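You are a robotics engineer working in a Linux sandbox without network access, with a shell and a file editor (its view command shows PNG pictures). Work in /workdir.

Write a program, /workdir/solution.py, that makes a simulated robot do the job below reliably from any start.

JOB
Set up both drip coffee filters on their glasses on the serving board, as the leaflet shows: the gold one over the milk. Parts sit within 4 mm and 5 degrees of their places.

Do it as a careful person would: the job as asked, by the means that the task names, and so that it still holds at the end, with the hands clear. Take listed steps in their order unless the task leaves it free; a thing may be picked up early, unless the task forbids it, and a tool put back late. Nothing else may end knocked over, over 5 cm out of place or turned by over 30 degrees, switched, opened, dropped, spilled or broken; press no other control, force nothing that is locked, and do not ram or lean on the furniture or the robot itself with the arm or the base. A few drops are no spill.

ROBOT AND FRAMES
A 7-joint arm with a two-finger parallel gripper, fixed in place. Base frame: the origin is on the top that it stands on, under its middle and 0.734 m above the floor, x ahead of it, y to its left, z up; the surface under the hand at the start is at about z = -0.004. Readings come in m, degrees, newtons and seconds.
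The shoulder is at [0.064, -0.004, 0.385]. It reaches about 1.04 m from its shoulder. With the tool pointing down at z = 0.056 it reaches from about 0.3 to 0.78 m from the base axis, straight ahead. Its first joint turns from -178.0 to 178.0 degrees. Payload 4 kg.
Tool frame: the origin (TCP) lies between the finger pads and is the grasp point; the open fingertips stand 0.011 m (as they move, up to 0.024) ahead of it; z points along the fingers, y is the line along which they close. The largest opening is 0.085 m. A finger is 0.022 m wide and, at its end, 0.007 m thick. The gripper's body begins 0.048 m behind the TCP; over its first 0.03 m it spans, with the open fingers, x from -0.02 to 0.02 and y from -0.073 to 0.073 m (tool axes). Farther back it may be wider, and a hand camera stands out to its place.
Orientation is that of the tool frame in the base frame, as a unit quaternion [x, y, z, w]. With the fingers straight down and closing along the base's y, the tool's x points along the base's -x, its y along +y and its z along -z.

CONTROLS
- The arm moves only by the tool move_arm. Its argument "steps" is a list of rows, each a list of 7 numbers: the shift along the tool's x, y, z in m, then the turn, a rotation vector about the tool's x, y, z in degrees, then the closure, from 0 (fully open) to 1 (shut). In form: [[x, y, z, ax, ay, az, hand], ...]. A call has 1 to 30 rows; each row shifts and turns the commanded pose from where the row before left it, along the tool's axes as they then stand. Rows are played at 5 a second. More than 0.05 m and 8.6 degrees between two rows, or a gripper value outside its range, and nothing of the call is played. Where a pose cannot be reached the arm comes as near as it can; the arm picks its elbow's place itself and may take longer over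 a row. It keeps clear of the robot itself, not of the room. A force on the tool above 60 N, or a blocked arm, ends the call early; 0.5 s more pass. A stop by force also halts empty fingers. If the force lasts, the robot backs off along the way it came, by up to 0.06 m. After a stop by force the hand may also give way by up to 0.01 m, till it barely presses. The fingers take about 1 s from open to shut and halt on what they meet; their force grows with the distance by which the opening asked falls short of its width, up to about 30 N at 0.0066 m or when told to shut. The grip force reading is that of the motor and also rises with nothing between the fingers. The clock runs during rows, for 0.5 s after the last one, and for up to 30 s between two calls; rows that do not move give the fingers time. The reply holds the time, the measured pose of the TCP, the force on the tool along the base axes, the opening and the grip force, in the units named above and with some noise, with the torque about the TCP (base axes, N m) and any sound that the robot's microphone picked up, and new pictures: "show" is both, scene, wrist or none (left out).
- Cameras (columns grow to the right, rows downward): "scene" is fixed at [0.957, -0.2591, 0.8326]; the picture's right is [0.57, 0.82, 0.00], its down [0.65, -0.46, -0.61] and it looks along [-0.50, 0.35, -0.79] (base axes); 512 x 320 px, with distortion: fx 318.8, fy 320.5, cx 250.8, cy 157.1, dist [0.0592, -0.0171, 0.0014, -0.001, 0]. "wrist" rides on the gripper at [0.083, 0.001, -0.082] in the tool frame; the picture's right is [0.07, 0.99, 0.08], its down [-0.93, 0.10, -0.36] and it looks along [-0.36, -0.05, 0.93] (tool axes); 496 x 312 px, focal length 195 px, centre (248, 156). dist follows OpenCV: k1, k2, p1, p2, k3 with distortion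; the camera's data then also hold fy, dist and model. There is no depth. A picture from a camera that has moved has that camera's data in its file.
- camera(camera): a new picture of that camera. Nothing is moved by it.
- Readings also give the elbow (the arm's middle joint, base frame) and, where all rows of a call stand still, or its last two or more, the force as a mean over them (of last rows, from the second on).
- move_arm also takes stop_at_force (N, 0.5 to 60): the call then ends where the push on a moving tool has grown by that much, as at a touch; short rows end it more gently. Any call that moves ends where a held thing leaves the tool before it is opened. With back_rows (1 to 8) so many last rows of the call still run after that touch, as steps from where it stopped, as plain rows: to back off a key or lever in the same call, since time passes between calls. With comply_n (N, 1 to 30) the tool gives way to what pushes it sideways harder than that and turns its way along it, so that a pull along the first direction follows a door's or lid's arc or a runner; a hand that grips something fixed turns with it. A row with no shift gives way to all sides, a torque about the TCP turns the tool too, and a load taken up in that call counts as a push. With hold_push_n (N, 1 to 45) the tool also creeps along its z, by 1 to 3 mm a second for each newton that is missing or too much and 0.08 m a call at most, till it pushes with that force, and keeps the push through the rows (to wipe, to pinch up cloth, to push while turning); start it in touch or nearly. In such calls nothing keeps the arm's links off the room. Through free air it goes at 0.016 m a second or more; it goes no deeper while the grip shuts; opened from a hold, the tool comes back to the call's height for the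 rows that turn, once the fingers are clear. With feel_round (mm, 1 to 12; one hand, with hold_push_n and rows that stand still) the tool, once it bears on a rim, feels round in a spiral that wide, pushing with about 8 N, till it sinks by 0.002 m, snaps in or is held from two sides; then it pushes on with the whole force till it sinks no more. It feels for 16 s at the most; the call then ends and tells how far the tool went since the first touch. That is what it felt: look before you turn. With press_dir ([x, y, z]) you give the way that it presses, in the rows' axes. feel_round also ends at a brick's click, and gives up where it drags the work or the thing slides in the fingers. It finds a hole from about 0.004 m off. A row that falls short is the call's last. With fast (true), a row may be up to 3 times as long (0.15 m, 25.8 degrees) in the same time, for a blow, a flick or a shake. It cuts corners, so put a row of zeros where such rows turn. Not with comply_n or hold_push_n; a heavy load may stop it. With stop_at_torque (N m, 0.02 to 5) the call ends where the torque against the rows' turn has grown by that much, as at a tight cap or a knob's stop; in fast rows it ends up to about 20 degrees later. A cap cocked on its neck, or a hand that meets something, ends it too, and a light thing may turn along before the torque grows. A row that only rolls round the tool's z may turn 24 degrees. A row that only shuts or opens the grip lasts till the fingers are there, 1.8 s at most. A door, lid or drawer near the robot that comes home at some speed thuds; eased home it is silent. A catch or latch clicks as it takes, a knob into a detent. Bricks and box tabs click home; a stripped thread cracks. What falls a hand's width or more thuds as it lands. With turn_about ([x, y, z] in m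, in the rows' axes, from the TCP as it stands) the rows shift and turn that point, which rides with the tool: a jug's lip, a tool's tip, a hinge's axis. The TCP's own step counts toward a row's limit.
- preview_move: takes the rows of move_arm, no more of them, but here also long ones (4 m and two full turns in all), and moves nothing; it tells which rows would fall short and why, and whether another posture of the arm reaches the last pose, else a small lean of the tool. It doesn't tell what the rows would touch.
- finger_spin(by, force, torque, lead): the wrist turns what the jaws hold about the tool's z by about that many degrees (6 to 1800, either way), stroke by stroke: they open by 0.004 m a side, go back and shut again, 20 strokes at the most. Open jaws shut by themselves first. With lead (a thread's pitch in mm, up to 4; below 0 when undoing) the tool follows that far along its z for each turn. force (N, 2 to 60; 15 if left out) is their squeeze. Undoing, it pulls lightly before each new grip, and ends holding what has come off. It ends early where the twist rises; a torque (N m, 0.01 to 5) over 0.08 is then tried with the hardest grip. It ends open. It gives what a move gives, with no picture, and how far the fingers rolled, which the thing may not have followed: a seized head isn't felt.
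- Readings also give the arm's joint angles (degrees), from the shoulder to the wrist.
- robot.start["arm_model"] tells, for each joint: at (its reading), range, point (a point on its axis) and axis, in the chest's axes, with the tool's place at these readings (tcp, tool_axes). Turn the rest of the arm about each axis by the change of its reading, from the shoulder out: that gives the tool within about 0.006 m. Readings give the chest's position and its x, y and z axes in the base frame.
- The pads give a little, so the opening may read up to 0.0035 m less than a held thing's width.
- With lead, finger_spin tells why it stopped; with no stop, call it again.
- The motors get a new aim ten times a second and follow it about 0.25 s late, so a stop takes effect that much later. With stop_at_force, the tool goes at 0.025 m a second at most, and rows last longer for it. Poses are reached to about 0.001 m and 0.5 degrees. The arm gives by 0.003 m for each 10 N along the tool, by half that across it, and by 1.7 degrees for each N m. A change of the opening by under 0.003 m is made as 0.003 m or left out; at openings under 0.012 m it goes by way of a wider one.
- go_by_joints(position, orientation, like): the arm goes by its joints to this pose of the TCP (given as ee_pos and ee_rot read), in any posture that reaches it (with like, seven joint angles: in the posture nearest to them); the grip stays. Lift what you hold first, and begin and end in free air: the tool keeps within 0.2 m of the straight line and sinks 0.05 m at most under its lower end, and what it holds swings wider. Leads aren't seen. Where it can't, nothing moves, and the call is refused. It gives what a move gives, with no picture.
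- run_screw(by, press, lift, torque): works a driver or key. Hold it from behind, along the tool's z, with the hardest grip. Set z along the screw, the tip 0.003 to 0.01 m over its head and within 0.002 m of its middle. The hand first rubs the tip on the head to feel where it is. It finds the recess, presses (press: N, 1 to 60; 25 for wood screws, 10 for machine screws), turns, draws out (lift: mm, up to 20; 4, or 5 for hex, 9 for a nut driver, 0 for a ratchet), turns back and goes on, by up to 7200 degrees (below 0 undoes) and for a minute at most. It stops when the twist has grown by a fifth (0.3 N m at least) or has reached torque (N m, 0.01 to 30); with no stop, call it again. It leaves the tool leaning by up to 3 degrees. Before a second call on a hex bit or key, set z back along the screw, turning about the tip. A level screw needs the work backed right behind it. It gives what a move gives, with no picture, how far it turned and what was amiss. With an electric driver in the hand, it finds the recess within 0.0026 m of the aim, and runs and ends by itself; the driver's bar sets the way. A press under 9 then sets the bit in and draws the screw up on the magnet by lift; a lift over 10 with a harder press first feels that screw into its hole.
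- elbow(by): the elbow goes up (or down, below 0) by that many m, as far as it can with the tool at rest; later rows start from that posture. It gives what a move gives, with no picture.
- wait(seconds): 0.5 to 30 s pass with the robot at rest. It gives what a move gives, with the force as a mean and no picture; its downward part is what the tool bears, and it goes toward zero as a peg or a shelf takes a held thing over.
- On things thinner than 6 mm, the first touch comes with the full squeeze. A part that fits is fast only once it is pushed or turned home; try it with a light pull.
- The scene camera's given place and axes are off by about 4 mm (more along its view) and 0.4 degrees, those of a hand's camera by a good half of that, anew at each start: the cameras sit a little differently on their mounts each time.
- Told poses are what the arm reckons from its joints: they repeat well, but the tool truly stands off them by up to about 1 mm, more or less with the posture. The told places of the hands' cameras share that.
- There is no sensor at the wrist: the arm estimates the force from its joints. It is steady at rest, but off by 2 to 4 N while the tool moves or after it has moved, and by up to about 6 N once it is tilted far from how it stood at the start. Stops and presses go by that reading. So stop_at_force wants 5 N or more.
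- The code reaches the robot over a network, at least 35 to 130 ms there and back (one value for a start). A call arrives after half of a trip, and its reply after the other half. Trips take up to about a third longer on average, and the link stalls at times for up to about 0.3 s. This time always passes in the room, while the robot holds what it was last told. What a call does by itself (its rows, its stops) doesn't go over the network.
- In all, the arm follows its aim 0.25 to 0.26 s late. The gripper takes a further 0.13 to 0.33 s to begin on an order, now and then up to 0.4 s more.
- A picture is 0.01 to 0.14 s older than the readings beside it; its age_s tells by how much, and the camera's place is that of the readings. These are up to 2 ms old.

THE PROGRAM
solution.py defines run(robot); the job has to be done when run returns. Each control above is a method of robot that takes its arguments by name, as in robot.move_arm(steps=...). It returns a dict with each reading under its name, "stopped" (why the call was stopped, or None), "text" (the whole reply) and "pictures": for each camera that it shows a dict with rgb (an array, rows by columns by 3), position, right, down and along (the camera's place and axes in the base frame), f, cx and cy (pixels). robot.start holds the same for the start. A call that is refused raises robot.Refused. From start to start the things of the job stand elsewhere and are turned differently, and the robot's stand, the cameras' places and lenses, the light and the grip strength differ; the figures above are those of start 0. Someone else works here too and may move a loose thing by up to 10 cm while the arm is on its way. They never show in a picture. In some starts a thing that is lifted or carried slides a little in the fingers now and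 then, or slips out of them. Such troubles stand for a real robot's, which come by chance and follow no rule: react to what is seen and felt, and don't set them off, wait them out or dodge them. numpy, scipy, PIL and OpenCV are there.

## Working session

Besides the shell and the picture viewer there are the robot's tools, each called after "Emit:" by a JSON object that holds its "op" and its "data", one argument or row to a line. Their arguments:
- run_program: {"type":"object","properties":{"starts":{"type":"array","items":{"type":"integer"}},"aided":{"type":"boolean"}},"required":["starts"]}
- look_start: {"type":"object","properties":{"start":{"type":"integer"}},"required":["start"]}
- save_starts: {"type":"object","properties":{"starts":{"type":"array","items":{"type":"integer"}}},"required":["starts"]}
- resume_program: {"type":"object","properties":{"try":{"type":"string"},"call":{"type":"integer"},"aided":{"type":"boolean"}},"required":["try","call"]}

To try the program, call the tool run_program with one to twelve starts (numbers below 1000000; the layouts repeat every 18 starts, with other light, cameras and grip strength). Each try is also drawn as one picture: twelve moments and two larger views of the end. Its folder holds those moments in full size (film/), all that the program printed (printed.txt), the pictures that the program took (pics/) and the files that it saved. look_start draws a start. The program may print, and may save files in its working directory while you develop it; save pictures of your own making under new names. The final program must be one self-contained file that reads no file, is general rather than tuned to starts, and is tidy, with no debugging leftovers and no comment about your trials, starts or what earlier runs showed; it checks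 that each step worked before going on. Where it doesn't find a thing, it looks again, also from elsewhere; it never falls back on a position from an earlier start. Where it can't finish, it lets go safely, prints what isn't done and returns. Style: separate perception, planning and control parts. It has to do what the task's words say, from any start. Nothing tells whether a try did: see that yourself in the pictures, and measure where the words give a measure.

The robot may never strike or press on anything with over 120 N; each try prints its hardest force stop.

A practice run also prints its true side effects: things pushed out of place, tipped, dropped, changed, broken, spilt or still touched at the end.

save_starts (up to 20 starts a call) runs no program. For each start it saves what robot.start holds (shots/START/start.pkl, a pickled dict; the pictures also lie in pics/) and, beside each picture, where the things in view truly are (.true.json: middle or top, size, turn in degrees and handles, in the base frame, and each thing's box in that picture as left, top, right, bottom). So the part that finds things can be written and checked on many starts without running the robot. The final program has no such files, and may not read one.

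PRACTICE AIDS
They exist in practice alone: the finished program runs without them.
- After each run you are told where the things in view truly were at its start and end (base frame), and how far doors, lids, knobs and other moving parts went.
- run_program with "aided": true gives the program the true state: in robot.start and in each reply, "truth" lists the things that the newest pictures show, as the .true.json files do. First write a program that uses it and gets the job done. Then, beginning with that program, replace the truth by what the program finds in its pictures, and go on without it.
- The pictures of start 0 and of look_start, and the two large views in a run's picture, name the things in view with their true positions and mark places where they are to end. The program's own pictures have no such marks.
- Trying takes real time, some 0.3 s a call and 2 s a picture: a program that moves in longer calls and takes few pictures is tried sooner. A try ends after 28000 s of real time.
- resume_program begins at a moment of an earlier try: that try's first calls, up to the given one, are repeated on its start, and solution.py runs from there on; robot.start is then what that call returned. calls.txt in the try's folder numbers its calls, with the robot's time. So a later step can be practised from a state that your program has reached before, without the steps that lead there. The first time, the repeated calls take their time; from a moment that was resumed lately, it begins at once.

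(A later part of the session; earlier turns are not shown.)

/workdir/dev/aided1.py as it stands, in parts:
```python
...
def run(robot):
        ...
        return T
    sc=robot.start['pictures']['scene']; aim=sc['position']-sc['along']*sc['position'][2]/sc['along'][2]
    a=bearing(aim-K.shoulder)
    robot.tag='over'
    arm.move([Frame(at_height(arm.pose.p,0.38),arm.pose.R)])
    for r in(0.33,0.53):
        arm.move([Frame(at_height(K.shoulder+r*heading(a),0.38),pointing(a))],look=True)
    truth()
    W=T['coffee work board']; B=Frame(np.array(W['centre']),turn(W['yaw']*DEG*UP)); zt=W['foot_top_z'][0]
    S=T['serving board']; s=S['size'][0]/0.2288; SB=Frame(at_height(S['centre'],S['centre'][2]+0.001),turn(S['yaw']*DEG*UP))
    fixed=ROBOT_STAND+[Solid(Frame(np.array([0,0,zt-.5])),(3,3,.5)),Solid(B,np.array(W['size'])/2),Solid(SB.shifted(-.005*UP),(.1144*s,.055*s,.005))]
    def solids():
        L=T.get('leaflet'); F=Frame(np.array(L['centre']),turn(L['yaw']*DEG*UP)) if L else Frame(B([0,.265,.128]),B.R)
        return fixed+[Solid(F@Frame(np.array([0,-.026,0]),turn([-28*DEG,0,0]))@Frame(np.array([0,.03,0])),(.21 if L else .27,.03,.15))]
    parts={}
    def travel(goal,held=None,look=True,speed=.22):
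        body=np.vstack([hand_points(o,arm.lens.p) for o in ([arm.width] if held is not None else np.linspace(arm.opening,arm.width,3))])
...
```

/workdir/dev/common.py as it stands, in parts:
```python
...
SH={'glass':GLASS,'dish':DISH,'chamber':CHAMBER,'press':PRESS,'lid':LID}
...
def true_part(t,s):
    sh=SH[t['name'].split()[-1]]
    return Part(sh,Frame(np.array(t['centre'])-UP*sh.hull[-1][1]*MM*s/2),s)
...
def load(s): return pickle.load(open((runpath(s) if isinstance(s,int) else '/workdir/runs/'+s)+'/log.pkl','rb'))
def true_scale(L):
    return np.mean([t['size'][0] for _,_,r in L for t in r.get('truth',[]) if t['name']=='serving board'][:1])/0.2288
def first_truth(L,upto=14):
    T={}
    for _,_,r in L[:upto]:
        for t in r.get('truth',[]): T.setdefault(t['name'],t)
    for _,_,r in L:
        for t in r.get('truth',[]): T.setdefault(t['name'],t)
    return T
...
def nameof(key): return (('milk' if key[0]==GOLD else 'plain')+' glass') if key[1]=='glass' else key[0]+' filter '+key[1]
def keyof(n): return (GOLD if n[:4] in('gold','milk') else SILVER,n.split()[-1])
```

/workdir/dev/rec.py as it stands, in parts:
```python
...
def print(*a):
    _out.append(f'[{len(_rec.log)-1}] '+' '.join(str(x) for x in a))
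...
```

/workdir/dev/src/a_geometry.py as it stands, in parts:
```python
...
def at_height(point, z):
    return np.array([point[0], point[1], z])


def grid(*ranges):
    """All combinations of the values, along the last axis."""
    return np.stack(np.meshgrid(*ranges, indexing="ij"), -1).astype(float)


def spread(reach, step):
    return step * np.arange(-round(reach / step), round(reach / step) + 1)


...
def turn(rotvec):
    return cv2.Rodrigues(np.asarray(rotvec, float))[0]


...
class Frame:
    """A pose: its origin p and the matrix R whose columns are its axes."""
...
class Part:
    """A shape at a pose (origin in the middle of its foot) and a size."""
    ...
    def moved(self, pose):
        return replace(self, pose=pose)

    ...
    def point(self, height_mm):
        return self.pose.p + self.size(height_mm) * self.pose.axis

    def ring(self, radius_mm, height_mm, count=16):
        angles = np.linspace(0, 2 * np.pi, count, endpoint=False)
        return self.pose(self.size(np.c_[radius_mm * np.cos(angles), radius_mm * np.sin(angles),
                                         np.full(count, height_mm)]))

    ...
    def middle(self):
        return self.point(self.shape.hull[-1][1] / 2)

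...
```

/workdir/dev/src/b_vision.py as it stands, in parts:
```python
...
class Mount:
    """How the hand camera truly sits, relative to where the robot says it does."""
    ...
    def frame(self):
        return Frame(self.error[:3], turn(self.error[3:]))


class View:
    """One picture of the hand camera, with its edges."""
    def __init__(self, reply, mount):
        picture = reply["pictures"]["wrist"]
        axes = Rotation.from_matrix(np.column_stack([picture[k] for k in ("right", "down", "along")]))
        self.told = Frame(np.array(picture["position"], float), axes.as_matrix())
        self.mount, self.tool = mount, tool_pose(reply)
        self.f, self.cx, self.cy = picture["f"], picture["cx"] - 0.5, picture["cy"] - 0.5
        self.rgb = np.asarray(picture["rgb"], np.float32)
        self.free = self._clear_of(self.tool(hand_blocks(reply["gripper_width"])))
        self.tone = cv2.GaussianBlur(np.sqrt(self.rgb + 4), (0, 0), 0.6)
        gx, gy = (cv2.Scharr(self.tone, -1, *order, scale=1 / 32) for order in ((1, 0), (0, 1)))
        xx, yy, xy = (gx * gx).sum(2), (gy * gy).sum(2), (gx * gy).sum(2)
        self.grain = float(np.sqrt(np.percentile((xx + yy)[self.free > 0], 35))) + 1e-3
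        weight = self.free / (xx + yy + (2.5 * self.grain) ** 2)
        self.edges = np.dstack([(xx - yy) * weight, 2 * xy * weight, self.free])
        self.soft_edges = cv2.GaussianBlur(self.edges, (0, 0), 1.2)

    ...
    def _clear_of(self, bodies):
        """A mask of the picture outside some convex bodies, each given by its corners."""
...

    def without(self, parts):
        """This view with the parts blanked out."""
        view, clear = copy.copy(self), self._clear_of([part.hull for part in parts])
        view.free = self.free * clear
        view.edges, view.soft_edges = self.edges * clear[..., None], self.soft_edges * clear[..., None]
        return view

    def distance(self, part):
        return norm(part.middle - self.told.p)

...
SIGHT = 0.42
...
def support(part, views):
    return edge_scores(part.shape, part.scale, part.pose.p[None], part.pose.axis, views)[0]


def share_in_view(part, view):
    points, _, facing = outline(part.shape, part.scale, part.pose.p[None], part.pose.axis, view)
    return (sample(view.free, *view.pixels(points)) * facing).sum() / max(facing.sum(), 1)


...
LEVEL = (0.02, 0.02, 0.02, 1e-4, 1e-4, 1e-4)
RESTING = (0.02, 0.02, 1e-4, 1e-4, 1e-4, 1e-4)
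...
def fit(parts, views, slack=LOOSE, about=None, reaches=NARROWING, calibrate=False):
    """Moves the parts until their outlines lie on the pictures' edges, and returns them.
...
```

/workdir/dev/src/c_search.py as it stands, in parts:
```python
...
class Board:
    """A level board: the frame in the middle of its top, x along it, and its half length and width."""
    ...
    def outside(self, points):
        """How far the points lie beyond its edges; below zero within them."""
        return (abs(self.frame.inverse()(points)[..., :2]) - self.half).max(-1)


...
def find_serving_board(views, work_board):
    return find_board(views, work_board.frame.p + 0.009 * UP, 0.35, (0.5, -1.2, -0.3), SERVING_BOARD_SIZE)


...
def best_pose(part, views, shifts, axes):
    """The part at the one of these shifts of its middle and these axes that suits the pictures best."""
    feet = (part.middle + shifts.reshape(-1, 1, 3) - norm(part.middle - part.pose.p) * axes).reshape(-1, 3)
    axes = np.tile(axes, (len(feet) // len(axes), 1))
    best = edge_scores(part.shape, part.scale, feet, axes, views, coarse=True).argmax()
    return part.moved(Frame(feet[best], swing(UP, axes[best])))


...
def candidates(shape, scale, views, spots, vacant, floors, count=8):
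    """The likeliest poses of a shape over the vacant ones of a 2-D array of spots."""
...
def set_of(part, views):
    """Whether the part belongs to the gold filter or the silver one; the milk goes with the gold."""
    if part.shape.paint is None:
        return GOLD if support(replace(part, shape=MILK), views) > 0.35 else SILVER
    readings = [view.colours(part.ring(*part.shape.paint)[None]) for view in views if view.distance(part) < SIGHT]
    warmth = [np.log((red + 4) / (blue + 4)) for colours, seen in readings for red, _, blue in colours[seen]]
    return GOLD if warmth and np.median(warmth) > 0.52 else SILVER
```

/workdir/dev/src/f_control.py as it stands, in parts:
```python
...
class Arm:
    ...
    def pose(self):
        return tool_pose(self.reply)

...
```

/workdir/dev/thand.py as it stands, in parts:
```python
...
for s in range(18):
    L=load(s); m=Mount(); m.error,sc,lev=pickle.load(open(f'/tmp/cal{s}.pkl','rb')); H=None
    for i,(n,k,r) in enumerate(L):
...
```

```bash
cd /workdir/dev; python - <<'E'
p='src/b_vision.py'; s=open(p).read()
a=s.index("    def without("); b=s.index("    def distance(")
s=s[:a]+'''    def _masked(self, mask):
        view = copy.copy(self)
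        view.free = self.free * mask
        view.edges, view.soft_edges = self.edges * mask[..., None], self.soft_edges * mask[..., None]
        return view

    def without(self, parts):
        """This view with the parts blanked out."""
        return self._masked(self._clear_of([part.hull for part in parts]))

    def through(self, ring):
        """This view with all blanked out but what shows through a ring of points."""
        return self._masked(1 - self._clear_of([ring]))

'''+s[b:]
open(p,'w').write(s)
E
cat > src/d_scene.py <<'E'


STACK = {shape.name: shape for shape in (SEAT, GLASS, DISH, CHAMBER, PRESS, LID)}
KEYS = [(metal, name) for name in STACK for metal in (GOLD, SILVER)]
RESTS_ON = {"glass": ("seat", -0.2), "dish": ("glass", 75.8), "chamber": ("dish", 7.9),
            "press": ("chamber", 24), "lid": ("chamber", 49.9)}
SEAT_SPACING, SLAB_THICKNESS = 111, 9.2
CHAMBER_MOUTH = (22, 55.7)


def shape_of(key):
    return MILK_GLASS if key == (GOLD, "glass") else STACK[key[1]]


def base_of(key):
    return key[0], RESTS_ON[key[1]][0]


def is_there(part, views, surely=False):
    """Whether the pictures bear out a part that was known, or, with surely, prove one that wasn't."""
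    least = 0.25 if part.shape.name == "glass" else 0.33 if part.shape is PRESS else 0.45
    return support(part, views) > least * (1.3 if surely else 1)


class Scene:
    """What is known of the work place. Parts go by keys such as ("gold", "dish"), in the leaflet's order."""

    def __init__(self, work_board, serving_board, leaflet):
        self.work_board, self.serving_board, self.leaflet = work_board, serving_board, leaflet
        self.scale, self.level = 2 * serving_board.half[0] / SERVING_BOARD_SIZE[0], work_board.frame.p[2]
        self.parts = {}

    @property
    def floors(self):
        """The heights of the table, the work board and the serving board."""
        return self.level + np.array([-BOARD_THICKNESS, 0, SLAB_THICKNESS * MM * self.scale])

    def floors_at(self, point):
        """The heights on which something near that point could lie level."""
        work, serving = self.work_board.outside(point), self.serving_board.outside(point)
        return self.floors[[work > -0.02, work < 0.03, serving < 0.03]]

    def spots(self, margin, step=0.004):
        """A 2-D array of points over the work board and a margin around it."""
        spots = self.work_board.frame(grid(*(spread(half + margin, step) for half in self.work_board.half), 0)[:, :, 0])
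        return spots * [1, 1, 0] + self.level * UP

    def room(self, points):
        """The level distance from the points to the nearest part."""
        return np.min([norm((points - part.middle)[..., :2], axis=-1) - part.radius
                       for part in self.parts.values() if part.shape is not SEAT], 0, initial=1.0)

    def missing(self):
        return [key for key in KEYS if key not in self.parts]

    def place_of(self, key):
        """Where the part's foot belongs, or None while what it rests on isn't in place."""
        if not self.in_place(base_of(key)):
            return None
        return self.parts[base_of(key)].point(RESTS_ON[key[1]][1])

    def in_place(self, key):
        part = self.parts.get(key)
        if part is None or part.shape is SEAT:
            return part is not None
        place = self.place_of(key)
        return (place is not None and norm((part.pose.p - place)[:2]) < 3.5 * MM
                and abs(part.pose.p[2] - place[2]) < 2.5 * MM and part.tilt < 4 * DEG)

    def undone(self):
        return [key for key in KEYS if key[1] in RESTS_ON and not self.in_place(key)]

    def chamber_around(self, part):
        return next((other for other in self.parts.values() if part.shape is PRESS and other.shape is CHAMBER
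                     and norm(other.middle - part.middle) < 0.025), None)

    def is_covered(self, part):
        return self.chamber_around(part) is not None or any(
            other.shape is not PRESS and other.middle[2] > part.middle[2] and norm((other.middle - part.middle)[:2]) < 0.02
            for other in self.parts.values())

    def views_of(self, part, views):
        """The views that are near the part, with what stands in front of it blanked out."""
        views, chamber = [view for view in views if view.distance(part) < SIGHT], self.chamber_around(part)
        if chamber is not None:
            return [view.through(chamber.ring(*CHAMBER_MOUTH)) for view in views]
        others = [other for other in self.parts.values() if other is not part and other.shape.paint]
        return [view.without([other for other in others if view.distance(other) < view.distance(part)])
                for view in views]

    def gauge(self, views):
        """Takes the parts' size and the work board's height from the parts that are plainest to see."""
        heights = self.level + spread(0.018, 0.006)
        parts = [part for shape, count in ((CHAMBER, 2), (LID, 1))
                 for part in candidates(shape, self.scale, views, self.spots(0), True, heights, count)]
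        parts = fit(parts, views, LEVEL, calibrate=True)
        self.scale, self.level = parts[0].scale, np.median([part.pose.p[2] for part in parts])

    def calibrate(self, views, felt_level):
        """Adjusts the camera's mount and the parts' size until all views agree with the board's height as felt."""
        rise, self.level = felt_level - self.level, felt_level
        views[0].mount.error[:3] += rise * UP @ views[0].told.R
        standing = [part.moved(Frame(at_height(part.middle, felt_level))) for part in self.parts.values()
                    if part.tilt < 3 * DEG and abs(part.pose.p[2] + rise - felt_level) < 4 * MM]
        self.scale = fit(standing, views, RESTING, calibrate=True)[0].scale
        self.parts.clear()
        self.search(views)

    def find_seats(self, views):
        """Measures the serving board's two rings. The leaflet puts the gold filter on the reader's left."""
        board, around = find_serving_board(views, self.work_board), spread(0.016, 0.002)
        if board is None:
            return
        along = board.frame.R[:, 0]
        step = along * np.sign(along @ self.leaflet.R[:, 0]) * SEAT_SPACING * MM * self.scale
        rings = [Part(SEAT, Frame(at_height(board.frame.p + side * step, self.floors[2])), self.scale)
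                 for side in (-0.5, 0.5)]
        left, right = fit([best_pose(ring, views, grid(around, around, 0), UP[None]) for ring in rings], views, RESTING)
        if is_there(left, views) and is_there(right, views) and abs(norm(right.middle - left.middle) - norm(step)) < 3 * MM:
            self.serving_board, self.parts[GOLD, "seat"], self.parts[SILVER, "seat"] = board, left, right

    def search(self, views, margin=0.1):
        """Looks for the missing parts at their places, then on and around the work board, the plainest first."""
        if any(name == "seat" for _, name in self.missing()):
            self.find_seats(views)
        for key in self.undone():
            if key not in self.parts and self.place_of(key) is not None:
                self.parts[key] = Part(shape_of(key), Frame(self.place_of(key)), self.scale)
                self.measure(key, views)
        spots = self.spots(margin)
        for shape in (CHAMBER, DISH, LID, MILK_GLASS, PRESS, GLASS):
            if shape in map(shape_of, self.missing()):
                vacant = self.room(spots) > 0.012
                self.admit(candidates(shape, self.scale, views, spots, vacant, self.floors[:2]), views)

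    def admit(self, guesses, views):
        """Takes the best of some guesses for the missing parts that they match."""
        found = []
        for guess in guesses:
            seen = self.views_of(guess, views)
            part = measure(guess, seen, self.floors_at(guess.middle))
            found.append((support(part, seen) - 0.2 * part.tilt, part, seen))
        for _, part, seen in sorted(found, key=lambda entry: -entry[0]):
            key = set_of(part, seen), part.shape.name
            if key not in self.parts and shape_of(key) is part.shape and self.room(part.middle) > 0.012:
                if is_there(part, seen):
                    self.parts[key] = part

    def measure(self, key, views):
        """Measures a part anew, or forgets it if it isn't near where it was."""
        part, seen = self.parts[key], self.views_of(self.parts[key], views)
        del self.parts[key]
        place = self.place_of(key) if key[1] in RESTS_ON else None
        near_place = place is not None and norm(part.pose.p - place) < 0.02
        if seen:
            part = measure(part, seen, place[2:] if near_place else self.floors_at(part.middle))
            if is_there(part, seen, surely=True) and (part.shape is SEAT or set_of(part, seen) == key[0]):
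                self.parts[key] = part

    def review(self, views):
        """Measures anew each part that the views should show but don't."""
        for key, part in list(self.parts.items()):
            near = [view for view in views if view.distance(part) < 0.8 * SIGHT and not self.is_covered(part)]
            seen = [view for view in self.views_of(part, near) if share_in_view(part, view) > 0.6]
            if seen and not is_there(part, seen):
                self.measure(key, seen)
E
cat > trev.py <<'E'
# review/measure statistics on the logged check and hover views
from common import *
np.set_printoptions(precision=2)
A={};F={};P={}
for s in range(int(sys.argv[1]),18,2):
    L=load(s); m=Mount(); m.error,sc,lev=pickle.load(open(f'/tmp/cal{s}.pkl','rb')); T0=first_truth(L); T=dict(T0)
    def brd(n): return Board(Frame(at_height(T[n]['centre'],lev),turn(T[n]['yaw']*DEG*UP)),np.array(T[n]['size'][:2])/2)
    S=Scene(brd('coffee work board'),brd('serving board'),brd('leaflet').frame); S.scale=sc; S.level=lev
    S.find_seats([View(r,m) for _,_,r in L if r.get('tag') in('survey','seats') and 'wrist' in r['pictures']]); assert len(S.parts)==2,s
    for i,(n,k,r) in enumerate(L):
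        for t in r.get('truth',[]): T[t['name']]=t
        tag=(r.get('tag') or 'x').split(' ',1)
        if tag[0] not in('hover','check','carry') or 'wrist' not in r['pictures']: continue
        v=View(r,m)
        for nm,t in T.items():
            if nm.split()[-1] in SH: S.parts[keyof(nm)]=replace(true_part(t,sc),shape=shape_of(keyof(nm)))
        if tag[0]=='carry': v=v.without([S.parts.pop(keyof(tag[1]))])
        for key,p in S.parts.items():
            if (p.shape is SEAT or not T[nameof(key)]['tilt']) and v.distance(p)<.8*SIGHT and not S.is_covered(p):
                w=S.views_of(p,[v])
                if share_in_view(p,w[0])>.6: A.setdefault(key[1]+('M' if p.shape is MILK_GLASS else ''),[]).append(support(p,w))
            if p.shape is not SEAT and tag[0]=='check' and i%2:
                g=replace(true_part(T0[nameof(key)],sc),shape=p.shape)
                if norm(g.middle-p.middle)>.05 and v.distance(g)<.8*SIGHT:
                    w=S.views_of(g,[v])
                    if share_in_view(g,w[0])>.6: F.setdefault(key[1],[]).append([support(g,w),support(measure(g,w,S.floors_at(g.middle)),w)])
        if tag[0]=='check':
            key=keyof(tag[1]); p=S.parts[key]; w=S.views_of(p,[v]); q=measure(p,w,[p.pose.p[2]])
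            P.setdefault(key[1],[]).append([support(q,w),norm(q.middle-p.middle)*1000,abs(q.tilt/DEG-T[tag[1]]['tilt'])])
pickle.dump((A,F,P),open(f'/tmp/rev{sys.argv[1]}.pkl','wb'))
E
python trev.py 0 & python trev.py 1; wait; cat > trev2.py <<'E'
import pickle,numpy as np
np.set_printoptions(precision=2,suppress=True)
a,b=(pickle.load(open(f'/tmp/rev{i}.pkl','rb')) for i in(0,1))
for k in a[0]: v=a[0][k]+b[0][k]; print('present',k,len(v),np.percentile(v,[0,1,5,50]))
for k in a[1]: v=a[1][k]+b[1].get(k,[]); print('vacated',k,len(v),*np.percentile(v,[50,95,100],axis=0).T)
for k in a[2]: v=np.array(a[2][k]+b[2][k]); print('placed',k,np.percentile(v[:,0],[0,10,50]),*np.percentile(v[:,1:],[50,80,90,100],axis=0).T)
E
python trev2.py
```

```text
present glassM 55 [0.51 0.51 0.55 0.73]
present lid 195 [0.49 0.55 0.72 0.89]
present chamber 456 [0.36 0.6  0.67 0.82]
present seat 67 [0.54 0.55 0.6  0.73]
present glass 102 [0.24 0.25 0.32 0.6 ]
present press 259 [0.43 0.48 0.55 0.68]
present dish 142 [0.52 0.63 0.7  0.86]
vacated glass 71 [-0.01  0.06  0.09] [0.13 0.21 0.26]
vacated chamber 44 [0.   0.07 0.1 ] [0.17 0.22 0.3 ]
vacated press 15 [0.03 0.1  0.11] [0.13 0.17 0.18]
vacated dish 7 [0.06 0.2  0.2 ] [0.09 0.25 0.26]
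placed glass [0.68 0.73 0.81] [0.51 0.87 0.99 1.37] [0. 0. 0. 0.]
placed dish [0.79 0.83 0.89] [0.67 0.93 1.08 1.58] [0.   0.   0.   1.33]
placed chamber [0.75 0.81 0.85] [ 0.72  3.17  3.69 12.86] [ 0.    2.98  3.29 13.75]
placed press [0.62 0.69 0.74] [ 0.55  0.83  4.85 15.67] [ 0.    0.    0.57 23.1 ]
placed lid [0.83 0.86 0.92] [0.54 0.83 0.9  1.29] [0. 0. 0. 0.]
```

```bash
cd /workdir/dev; ls -la . src old old/src1; wc -l src/*; cat src/a_geometry.py
```

```text
.:
total 18924
drwxr-xr-x 4 agent agent     4096 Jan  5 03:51 .
drwxr-xr-x 8 agent agent     4096 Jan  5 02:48 ..
-rw-r--r-- 1 agent agent    10218 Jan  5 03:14 aided1.py
-rw-r--r-- 1 agent agent     4101 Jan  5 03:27 ba.py
-rw-r--r-- 1 agent agent     2066 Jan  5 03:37 common.py
-rw-r--r-- 1 agent agent     3545 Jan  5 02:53 exlib.py
-rw-r--r-- 1 agent agent 17192835 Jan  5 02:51 geo.pkl
-rw-r--r-- 1 agent agent     3367 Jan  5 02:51 geo.py
-rw-r--r-- 1 agent agent     1020 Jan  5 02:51 geo2.py
-rw-r--r-- 1 agent agent     1103 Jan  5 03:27 mk.py
-rw-r--r-- 1 agent agent     1562 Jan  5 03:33 mounts.pkl
-rw-r--r-- 1 agent agent      436 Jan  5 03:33 mounts0.py
-rw-r--r-- 1 agent agent   283093 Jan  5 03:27 obs.pkl
drwxr-xr-x 3 agent agent     4096 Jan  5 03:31 old
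-rw-r--r-- 1 agent agent     2000 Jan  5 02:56 ov.py
-rw-r--r-- 1 agent agent      995 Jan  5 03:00 rec.py
-rw-r--r-- 1 agent agent      751 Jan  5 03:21 show.py
-rw-r--r-- 1 agent agent  1781606 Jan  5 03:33 sino.pkl
drwxr-xr-x 2 agent agent     4096 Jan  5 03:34 src
-rw-r--r-- 1 agent agent      565 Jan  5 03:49 t.py
-rw-r--r-- 1 agent agent      658 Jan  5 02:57 t1.py
-rw-r--r-- 1 agent agent      944 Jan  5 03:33 t2.py
-rw-r--r-- 1 agent agent      637 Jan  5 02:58 t3.py
-rw-r--r-- 1 agent agent     1294 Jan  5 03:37 tdet.py
-rw-r--r-- 1 agent agent     1675 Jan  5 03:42 thand.py
-rw-r--r-- 1 agent agent     2121 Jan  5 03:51 trev.py
-rw-r--r-- 1 agent agent      472 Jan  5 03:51 trev2.py
-rw-r--r-- 1 agent agent     1376 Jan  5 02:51 viz.py

old:
total 12
drwxr-xr-x 3 agent agent 4096 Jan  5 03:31 .
drwxr-xr-x 4 agent agent 4096 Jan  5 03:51 ..
drwxr-xr-x 2 agent agent 4096 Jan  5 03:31 src1

old/src1:
total 44
drwxr-xr-x 2 agent agent  4096 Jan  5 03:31 .
drwxr-xr-x 3 agent agent  4096 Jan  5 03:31 ..
-rw-r--r-- 1 agent agent  6231 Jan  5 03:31 a_geometry.py
-rw-r--r-- 1 agent agent 10069 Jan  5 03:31 b_vision.py
-rw-r--r-- 1 agent agent  9296 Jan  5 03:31 d_planning.py
-rw-r--r-- 1 agent agent  3586 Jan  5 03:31 e_control.py

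src:
total 68
drwxr-xr-x 2 agent agent  4096 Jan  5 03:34 .
drwxr-xr-x 4 agent agent  4096 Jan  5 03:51 ..
-rw-r--r-- 1 agent agent  6566 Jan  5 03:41 a_geometry.py
-rw-r--r-- 1 agent agent 11346 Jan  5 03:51 b_vision.py
-rw-r--r-- 1 agent agent  8216 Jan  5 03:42 c_search.py
-rw-r--r-- 1 agent agent  8774 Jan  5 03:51 d_scene.py
-rw-r--r-- 1 agent agent  9296 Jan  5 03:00 e_planning.py
-rw-r--r-- 1 agent agent  3586 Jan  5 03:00 f_control.py
  188 src/a_geometry.py
  220 src/b_vision.py
  155 src/c_search.py
  166 src/d_scene.py
  187 src/e_planning.py
   89 src/f_control.py
 1005 total
"""Sets up two drip coffee filters (phin) on their glasses on the serving board.

Every part is round about one axis, so it is found and measured by laying its circles over the
edges in the hand camera's pictures. The parts are stacked in the leaflet's order: glasses, dishes,
chambers, presses, lids. Lengths are in metres and angles in radians unless a name says otherwise.
"""
import copy
from dataclasses import dataclass, field, replace

import cv2
import numpy as np
from scipy import ndimage
from scipy.spatial.transform import Rotation

# ======================================================================================
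# Geometry and shapes
# ======================================================================================

MM = 0.001
DEG = np.pi / 180
UP = np.array([0.0, 0.0, 1.0])
norm = np.linalg.norm


def unit(v):
    return v / np.maximum(norm(v, axis=-1, keepdims=True), 1e-12)


def heading(angle):
    return np.array([np.cos(angle), np.sin(angle), 0.0])


def bearing(v):
    return np.arctan2(v[1], v[0])


def wrap(angle):
    return (angle + np.pi) % (2 * np.pi) - np.pi


def at_height(point, z):
    return np.array([point[0], point[1], z])


def grid(*ranges):
    """All combinations of the values, along the last axis."""
    return np.stack(np.meshgrid(*ranges, indexing="ij"), -1).astype(float)


def spread(reach, step):
    return step * np.arange(-round(reach / step), round(reach / step) + 1)


def angle_between(a, b):
    return np.arctan2(norm(np.cross(a, b)), a @ b)


def turn(rotvec):
    return cv2.Rodrigues(np.asarray(rotvec, float))[0]


def swing(a, b):
    """The smallest rotation that takes direction a to direction b."""
    return turn(unit(np.cross(a, b) + [1e-9, 0, 0]) * angle_between(a, b))


@dataclass(frozen=True, eq=False)
class Frame:
    """A pose: its origin p and the matrix R whose columns are its axes."""
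    p: np.ndarray
    R: np.ndarray = field(default_factory=lambda: np.eye(3))

    def __matmul__(self, other):
        return Frame(self.p + self.R @ other.p, self.R @ other.R)

    def __call__(self, points):
        return np.asarray(points) @ self.R.T + self.p

    def inverse(self):
        return Frame(-self.R.T @ self.p, self.R.T)

    def shifted(self, by):
        return Frame(self.p + by, self.R)

    def turned(self, rotation, about):
        return Frame(about + rotation @ (self.p - about), rotation @ self.R)

    @property
    def axis(self):
        return self.R[:, 2]


@dataclass(frozen=True, eq=False)
class Shape:
    """A round thing at its nominal size, in mm, with heights counted from its foot.

    circles: (radius, height, from, to), an edge that shows when the direction to the camera lies
             between these angles (degrees from the axis, positive outward). The first is the clearest.
    sides:   (radius, height, radius, height), walls whose outline shows.
    hull:    (radius, height) corners of the outer profile.
    paint:   (radius, height) of a circle on which its colour can be read.
    """
    name: str
    circles: tuple
    sides: tuple
    hull: tuple
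    paint: tuple = None


ALWAYS, ABOVE, OUTER_TOP, OUTER_FOOT = (-180, 180), (-85, 85), (-85, 175), (5, 265)
BELOW = (95, 265)
SEAT = Shape("seat", ((27.7, 9.3, *ABOVE), (33.9, 9.3, *ABOVE), (27.7, 0, -85, -10), (33.9, 0, 10, 85)),
             (), ((34, 0), (34, 9.3)))
GLASS = Shape("glass",
              ((30.3, 81.7, *ALWAYS), (27.3, 81.7, *ALWAYS), (22.4, 9.4, *ALWAYS), (25.3, 3.5, *ALWAYS)),
              ((25.1, 4, 30.2, 81.7),), ((24, 0), (30.3, 81.7)))
MILK = replace(GLASS, circles=((23.2, 25.3, *ABOVE),), sides=())
MILK_GLASS = replace(GLASS, circles=MILK.circles + GLASS.circles[:2])
DISH = Shape("dish",
             ((41.9, 16.8, *OUTER_TOP), (40, 16.8, *ABOVE), (30.4, 12.8, -60, 60), (28.5, 12.8, -60, 60),
              (38.5, 5.4, 20, 265), (23.5, 0, *BELOW)),
             (), ((23.5, 0), (39, 5.5), (41.8, 17)), (15, 8.5))
CHAMBER = Shape("chamber", ((25.4, 55.7, *ABOVE), (27.9, 55.1, *OUTER_TOP), (25.4, 0.8, *OUTER_FOOT)),
                ((25.6, 2, 26.8, 48),), ((25.5, 0), (28, 55.8)), (26.6, 55.8))
PRESS = Shape("press", ((22, 2.8, *OUTER_TOP), (21.7, 0, *OUTER_FOOT), (5.4, 28.3, *OUTER_TOP)),
              ((5.5, 14, 5.5, 28),), ((22, 0), (22, 3), (5.5, 28.6)), (15, 3))
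LID = Shape("lid", ((29.4, 7.7, *OUTER_TOP), (29.3, 6.2, *OUTER_FOOT), (7.1, 27, -85, 0), (5.8, 14.6, 30, 80),
                    (22, 0, 60, 265)),
            ((7, 17, 7.2, 27),), ((22, 0), (29.4, 6.3), (29.4, 8), (7.4, 27.6)), (20, 11.5))


@dataclass(eq=False)
class Part:
    """A shape at a pose (origin in the middle of its foot) and a size."""
    shape: Shape
    pose: Frame
    scale: float = 1.0

    def moved(self, pose):
        return replace(self, pose=pose)

    def size(self, nominal_mm):
        return np.asarray(nominal_mm) * MM * self.scale

    def point(self, height_mm):
        return self.pose.p + self.size(height_mm) * self.pose.axis

    def ring(self, radius_mm, height_mm, count=16):
        angles = np.linspace(0, 2 * np.pi, count, endpoint=False)
        return self.pose(self.size(np.c_[radius_mm * np.cos(angles), radius_mm * np.sin(angles),
                                         np.full(count, height_mm)]))

    @property
    def hull(self):
        return np.vstack([self.ring(*corner) for corner in self.shape.hull])

    @property
    def radius(self):
        return self.size(max(radius for radius, _ in self.shape.hull))

    @property
    def middle(self):
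        return self.point(self.shape.hull[-1][1] / 2)

    @property
    def tilt(self):
        return angle_between(self.pose.axis, UP)


FULL_OPENING = 0.085


def fingertip(opening):
    """How far the fingertips stand ahead of the TCP; they swing on links as the jaws open."""
    return -0.0331 + np.sqrt(0.05715 ** 2 - (opening / 2 - 0.0062) ** 2)


def hand_blocks(opening):
    """The fingers and the gripper's body as convex blocks of eight corners each, in the tool frame."""
    tip, half = fingertip(opening), opening / 2
    finger = [(tip, 0.011, half, half + 0.007), (tip - 0.037, 0.011, half, half + 0.014),
              (tip - 0.040, 0.0135, half, half + 0.020), (tip - 0.058, 0.0195, half - 0.004, half + 0.034),
              (-0.070, 0.0195, 0.012, 0.066)]
    body = [(-0.050, 0.020, 0.0, 0.020), (-0.075, 0.037, 0.0, 0.042)]
    return np.array([[[front * x, side * y, z] for z, x, *ys in pair for front in (-1, 1) for y in ys]
                     for side in (-1, 1) for cuts in (finger, body) for pair in zip(cuts, cuts[1:])])
```

```bash
cd /workdir/dev; cat src/b_vision.py
```

```text
# ======================================================================================
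# Perception
# ======================================================================================

def tool_pose(reply):
    return Frame(np.array(reply["ee_pos"], float), Rotation.from_quat(reply["ee_rot"]).as_matrix())


def sample(image, u, v):
    """Bilinear values of an image at pixel places given as 2-D arrays; zero outside it."""
    return cv2.remap(image, np.asarray(u, np.float32), np.asarray(v, np.float32), cv2.INTER_LINEAR)


class Mount:
    """How the hand camera truly sits, relative to where the robot says it does."""

    def __init__(self):
        self.error = np.zeros(6)

    @property
    def frame(self):
        return Frame(self.error[:3], turn(self.error[3:]))


class View:
    """One picture of the hand camera, with its edges."""

    def __init__(self, reply, mount):
        picture = reply["pictures"]["wrist"]
        axes = Rotation.from_matrix(np.column_stack([picture[k] for k in ("right", "down", "along")]))
        self.told = Frame(np.array(picture["position"], float), axes.as_matrix())
        self.mount, self.tool = mount, tool_pose(reply)
        self.f, self.cx, self.cy = picture["f"], picture["cx"] - 0.5, picture["cy"] - 0.5
        self.rgb = np.asarray(picture["rgb"], np.float32)
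        self.free = self._clear_of(self.tool(hand_blocks(reply["gripper_width"])))
        self.tone = cv2.GaussianBlur(np.sqrt(self.rgb + 4), (0, 0), 0.6)
        gx, gy = (cv2.Scharr(self.tone, -1, *order, scale=1 / 32) for order in ((1, 0), (0, 1)))
        xx, yy, xy = (gx * gx).sum(2), (gy * gy).sum(2), (gx * gy).sum(2)
        self.grain = float(np.sqrt(np.percentile((xx + yy)[self.free > 0], 35))) + 1e-3
        weight = self.free / (xx + yy + (2.5 * self.grain) ** 2)
        self.edges = np.dstack([(xx - yy) * weight, 2 * xy * weight, self.free])
        self.soft_edges = cv2.GaussianBlur(self.edges, (0, 0), 1.2)

    @property
    def camera(self):
        return self.told @ self.mount.frame

    def _clear_of(self, bodies):
        """A mask of the picture outside some convex bodies, each given by its corners."""
        clear = np.ones(self.rgb.shape[:2], np.uint8)
        for body in bodies:
            local = self.camera.inverse()(body)
            if local[:, 2].max() > 0:
                corners = np.stack(self.pixels(local), -1).clip(-20000, 20000)
                cv2.fillConvexPoly(clear, cv2.convexHull(corners.astype(np.int32)), 0)
        return cv2.erode(clear, np.ones((7, 7)), borderValue=0).astype(np.float32)

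    def _masked(self, mask):
        view = copy.copy(self)
        view.free = self.free * mask
        view.edges, view.soft_edges = self.edges * mask[..., None], self.soft_edges * mask[..., None]
        return view

    def without(self, parts):
        """This view with the parts blanked out."""
        return self._masked(self._clear_of([part.hull for part in parts]))

    def through(self, ring):
        """This view with all blanked out but what shows through a ring of points."""
        return self._masked(1 - self._clear_of([ring]))

    def distance(self, part):
        return norm(part.middle - self.told.p)

    def pixels(self, local):
        depth = np.maximum(local[..., 2], 1e-3)
        return self.cx + self.f * local[..., 0] / depth, self.cy + self.f * local[..., 1] / depth

    def project(self, points):
        return self.pixels(self.camera.inverse()(points))

    def colours(self, points):
        """The colours at a 2-D array of points, and whether each is in plain view."""
        u, v = self.project(points)
        return sample(self.rgb, u, v), sample(self.free, u, v) > 0.99


def outline(shape, scale, feet, axes, view, density=1.0):
    """Points on the edges of a shape at many poses, as one view would see them.

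    Gives arrays over (pose, point): the points in the camera's frame, the edges' normals in the
    picture, and whether the shape turns that point to the camera.
    """
    camera = view.camera
    feet = camera.inverse()(feet).astype(np.float32)
    axes = (np.broadcast_to(axes, feet.shape) @ camera.R).astype(np.float32)
    eye_height = -(feet * axes).sum(1, keepdims=True)
    toward = -feet - eye_height * axes
    eye_reach = norm(toward, axis=1, keepdims=True) + 1e-9
    basis = np.stack([toward / eye_reach, np.cross(axes, toward / eye_reach), axes], 1)
    size, pieces = float(MM * scale), []
    for radius, height, low, high in shape.circles:
        angle = np.linspace(0, 2 * np.pi, int(density * (14 + radius)), endpoint=False, dtype=np.float32)
        sight = np.degrees(np.arctan2(eye_reach * np.cos(angle) - radius * size, eye_height - height * size))
        points = np.stack([radius * np.cos(angle), radius * np.sin(angle), height + 0 * angle], -1) * size
        along = np.stack([-np.sin(angle), np.cos(angle), 0 * angle], -1)
        pieces.append((points @ basis, along @ basis, (sight - low) % 360 <= high - low))
    for r0, h0, r1, h1 in shape.sides:
        share = np.linspace(0.05, 0.95, int(density * (3 + (h1 - h0) / 6)) + 1, dtype=np.float32)
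        radius, height = (r0 + share * (r1 - r0)) * size, (h0 + share * (h1 - h0)) * size
        slope = (r1 - r0) / (h1 - h0)
        cos = np.clip((r0 * size + slope * (eye_height - h0 * size)) / eye_reach, -1, 1) + 0 * share
        for sin in (np.sqrt(1 - cos ** 2), -np.sqrt(1 - cos ** 2)):
            points = np.stack([radius * cos, radius * sin, height + 0 * cos], -1)
            along = np.stack([slope * cos, slope * sin, 1 + 0 * cos], -1)
            pieces.append((points @ basis, along @ basis, abs(cos) < 0.9))
    points, along, facing = (np.concatenate(arrays, 1) for arrays in zip(*pieces))
    points = points + feet[:, None]
    nx = along[..., 1] * points[..., 2] - points[..., 1] * along[..., 2]
    ny = points[..., 0] * along[..., 2] - along[..., 0] * points[..., 2]
    length = np.sqrt(nx * nx + ny * ny) + 1e-12
    return points, (nx / length, ny / length), facing & (points[..., 2] > 0.02)


SIGHT = 0.42


def edge_scores(shape, scale, feet, axes, views, coarse=False):
    """For each pose, how well the pictures' edges follow the shape's: about 0 for not at all, 1 at best."""
    agree, seen = np.zeros(len(feet)), np.zeros(len(feet))
    density = 0.4 if coarse else 1.0
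    axes = np.broadcast_to(axes, feet.shape)
    for view in views:
        u, v = view.project(feet)
        near = np.flatnonzero((abs(u - view.cx) < 1.2 * view.cx) & (abs(v - view.cy) < 1.2 * view.cy)
                              & (norm(feet - view.told.p, axis=1) < SIGHT))
        for first in range(0, len(near), 2000):
            batch = near[first:first + 2000]
            points, (nx, ny), facing = outline(shape, scale, feet[batch], axes[batch], view, density)
            edges = sample(view.soft_edges if coarse else view.edges, *view.pixels(points))
            agree[batch] += ((edges[..., 0] * (nx * nx - ny * ny) + edges[..., 1] * 2 * nx * ny) * facing).sum(1)
            seen[batch] += (edges[..., 2] * facing).sum(1)
    return agree / np.maximum(seen, density * 30 * np.sqrt(max(len(views), 1)))


def support(part, views):
    return edge_scores(part.shape, part.scale, part.pose.p[None], part.pose.axis, views)[0]


def share_in_view(part, view):
    points, _, facing = outline(part.shape, part.scale, part.pose.p[None], part.pose.axis, view)
    return (sample(view.free, *view.pixels(points)) * facing).sum() / max(facing.sum(), 1)


def edge_offsets(part, view, reach):
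    """Looks across the part's outline for the nearest clear edge, about `reach` pixels to either side.

    Gives the outline's points, the pixels by which each moves across its edge for a metre's shift,
    the offsets found and their weights.
    """
    points, (nx, ny), facing = outline(part.shape, part.scale, part.pose.p[None], part.pose.axis, view, 1.5)
    u, v = view.pixels(points)
    keep = facing & (sample(view.free, u, v) > 0.99)
    if not keep.any():
        return np.zeros((0, 3)), np.zeros((0, 3)), np.zeros(0), np.zeros(0)
    points, nx, ny, u, v = points[keep], nx[keep], ny[keep], u[keep], v[keep]
    steps = 0.5 * np.arange(-int(4 * reach) - 3, int(4 * reach) + 4)
    us, vs = u[:, None] + nx[:, None] * steps, v[:, None] + ny[:, None] * steps
    tone = sum(sample(view.tone, us - k * ny[:, None], vs + k * nx[:, None]) for k in (-1.2, 0, 1.2)) / 3
    slope = norm(tone[:, 2:] - tone[:, :-2], axis=2)
    left, mid, right = slope[:, :-2], slope[:, 1:-1], slope[:, 2:]
    clarity = mid ** 2 / (mid ** 2 + (2.5 * view.grain) ** 2)
    clarity *= (mid >= left) & (mid > right) & (sample(view.free, us, vs)[:, 2:-2] > 0.5)
    best = np.arange(len(mid)), (clarity * mid ** 0.25 * np.exp(-0.5 * (steps[2:-2] / reach) ** 2)).argmax(1)
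    between = 0.25 * (right - left)[best] / np.maximum((2 * mid - left - right)[best], 1e-6)
    x, y, depth = points.T
    gain = np.stack([nx, ny, -(nx * x + ny * y) / depth], 1) * (view.f / depth)[:, None]
    camera = view.camera
    return camera(points), gain @ camera.R.T, steps[2:-2][best[1]] + between.clip(-0.25, 0.25), clarity[best]


LOOSE = (0.02, 0.02, 0.02, 0.3, 0.3, 0.3)
LEVEL = (0.02, 0.02, 0.02, 1e-4, 1e-4, 1e-4)
RESTING = (0.02, 0.02, 1e-4, 1e-4, 1e-4, 1e-4)
NARROWING = (3, 3, 2, 2, 1.5, 1.5, 1, 1, 0.8, 0.8)


def fit(parts, views, slack=LOOSE, about=None, reaches=NARROWING, calibrate=False):
    """Moves the parts until their outlines lie on the pictures' edges, and returns them.

    slack tells how far each may be expected to shift along and turn about the axes of the frame
    `about`, or else the base's axes at its foot. With calibrate, their common size and the camera's
    mount are adjusted as well.
    """
    mount, count = views[0].mount, 6 * len(parts)
    prior = np.diag(np.r_[np.tile(slack, len(parts)), 0.05, 0.0015, 0.0015, [0.003] * 4] ** -2)
    change = np.r_[np.zeros(count + 1), mount.error]
    frames = [about or Frame(part.pose.p) for part in parts]
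    active = count + 7 * calibrate
    for reach in reaches:
        normal, pull = prior.copy(), -prior @ change
        for index, (part, frame) in enumerate(zip(parts, frames)):
            columns = np.r_[6 * index:6 * index + 6, count:count + 7]
            for view in views:
                points, gain, offset, weight = edge_offsets(part, view, reach)
                camera = view.camera
                rows = np.column_stack([gain @ frame.R, np.cross(points - frame.p, gain) @ frame.R,
                                        ((points - part.pose.p) * gain).sum(1), -gain @ camera.R,
                                        -np.cross(points - camera.p, gain) @ camera.R])
                weighted = rows.T * weight / (1 + (offset / (0.6 * reach)) ** 2)
                normal[np.ix_(columns, columns)] += weighted @ rows
                pull[columns] += weighted @ offset
        step = np.zeros(count + 7)
        step[:active] = np.linalg.solve(normal[:active, :active], pull[:active])
        change += step
        mount.error = mount.error + step[-6:]
        parts = [Part(part.shape, part.pose.turned(turn(frame.R @ move[3:]), frame.p).shifted(frame.R @ move[:3]),
                      part.scale * (1 + step[count]))
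                 for part, frame, move in zip(parts, frames, step[:count].reshape(-1, 6))]
    return parts
```

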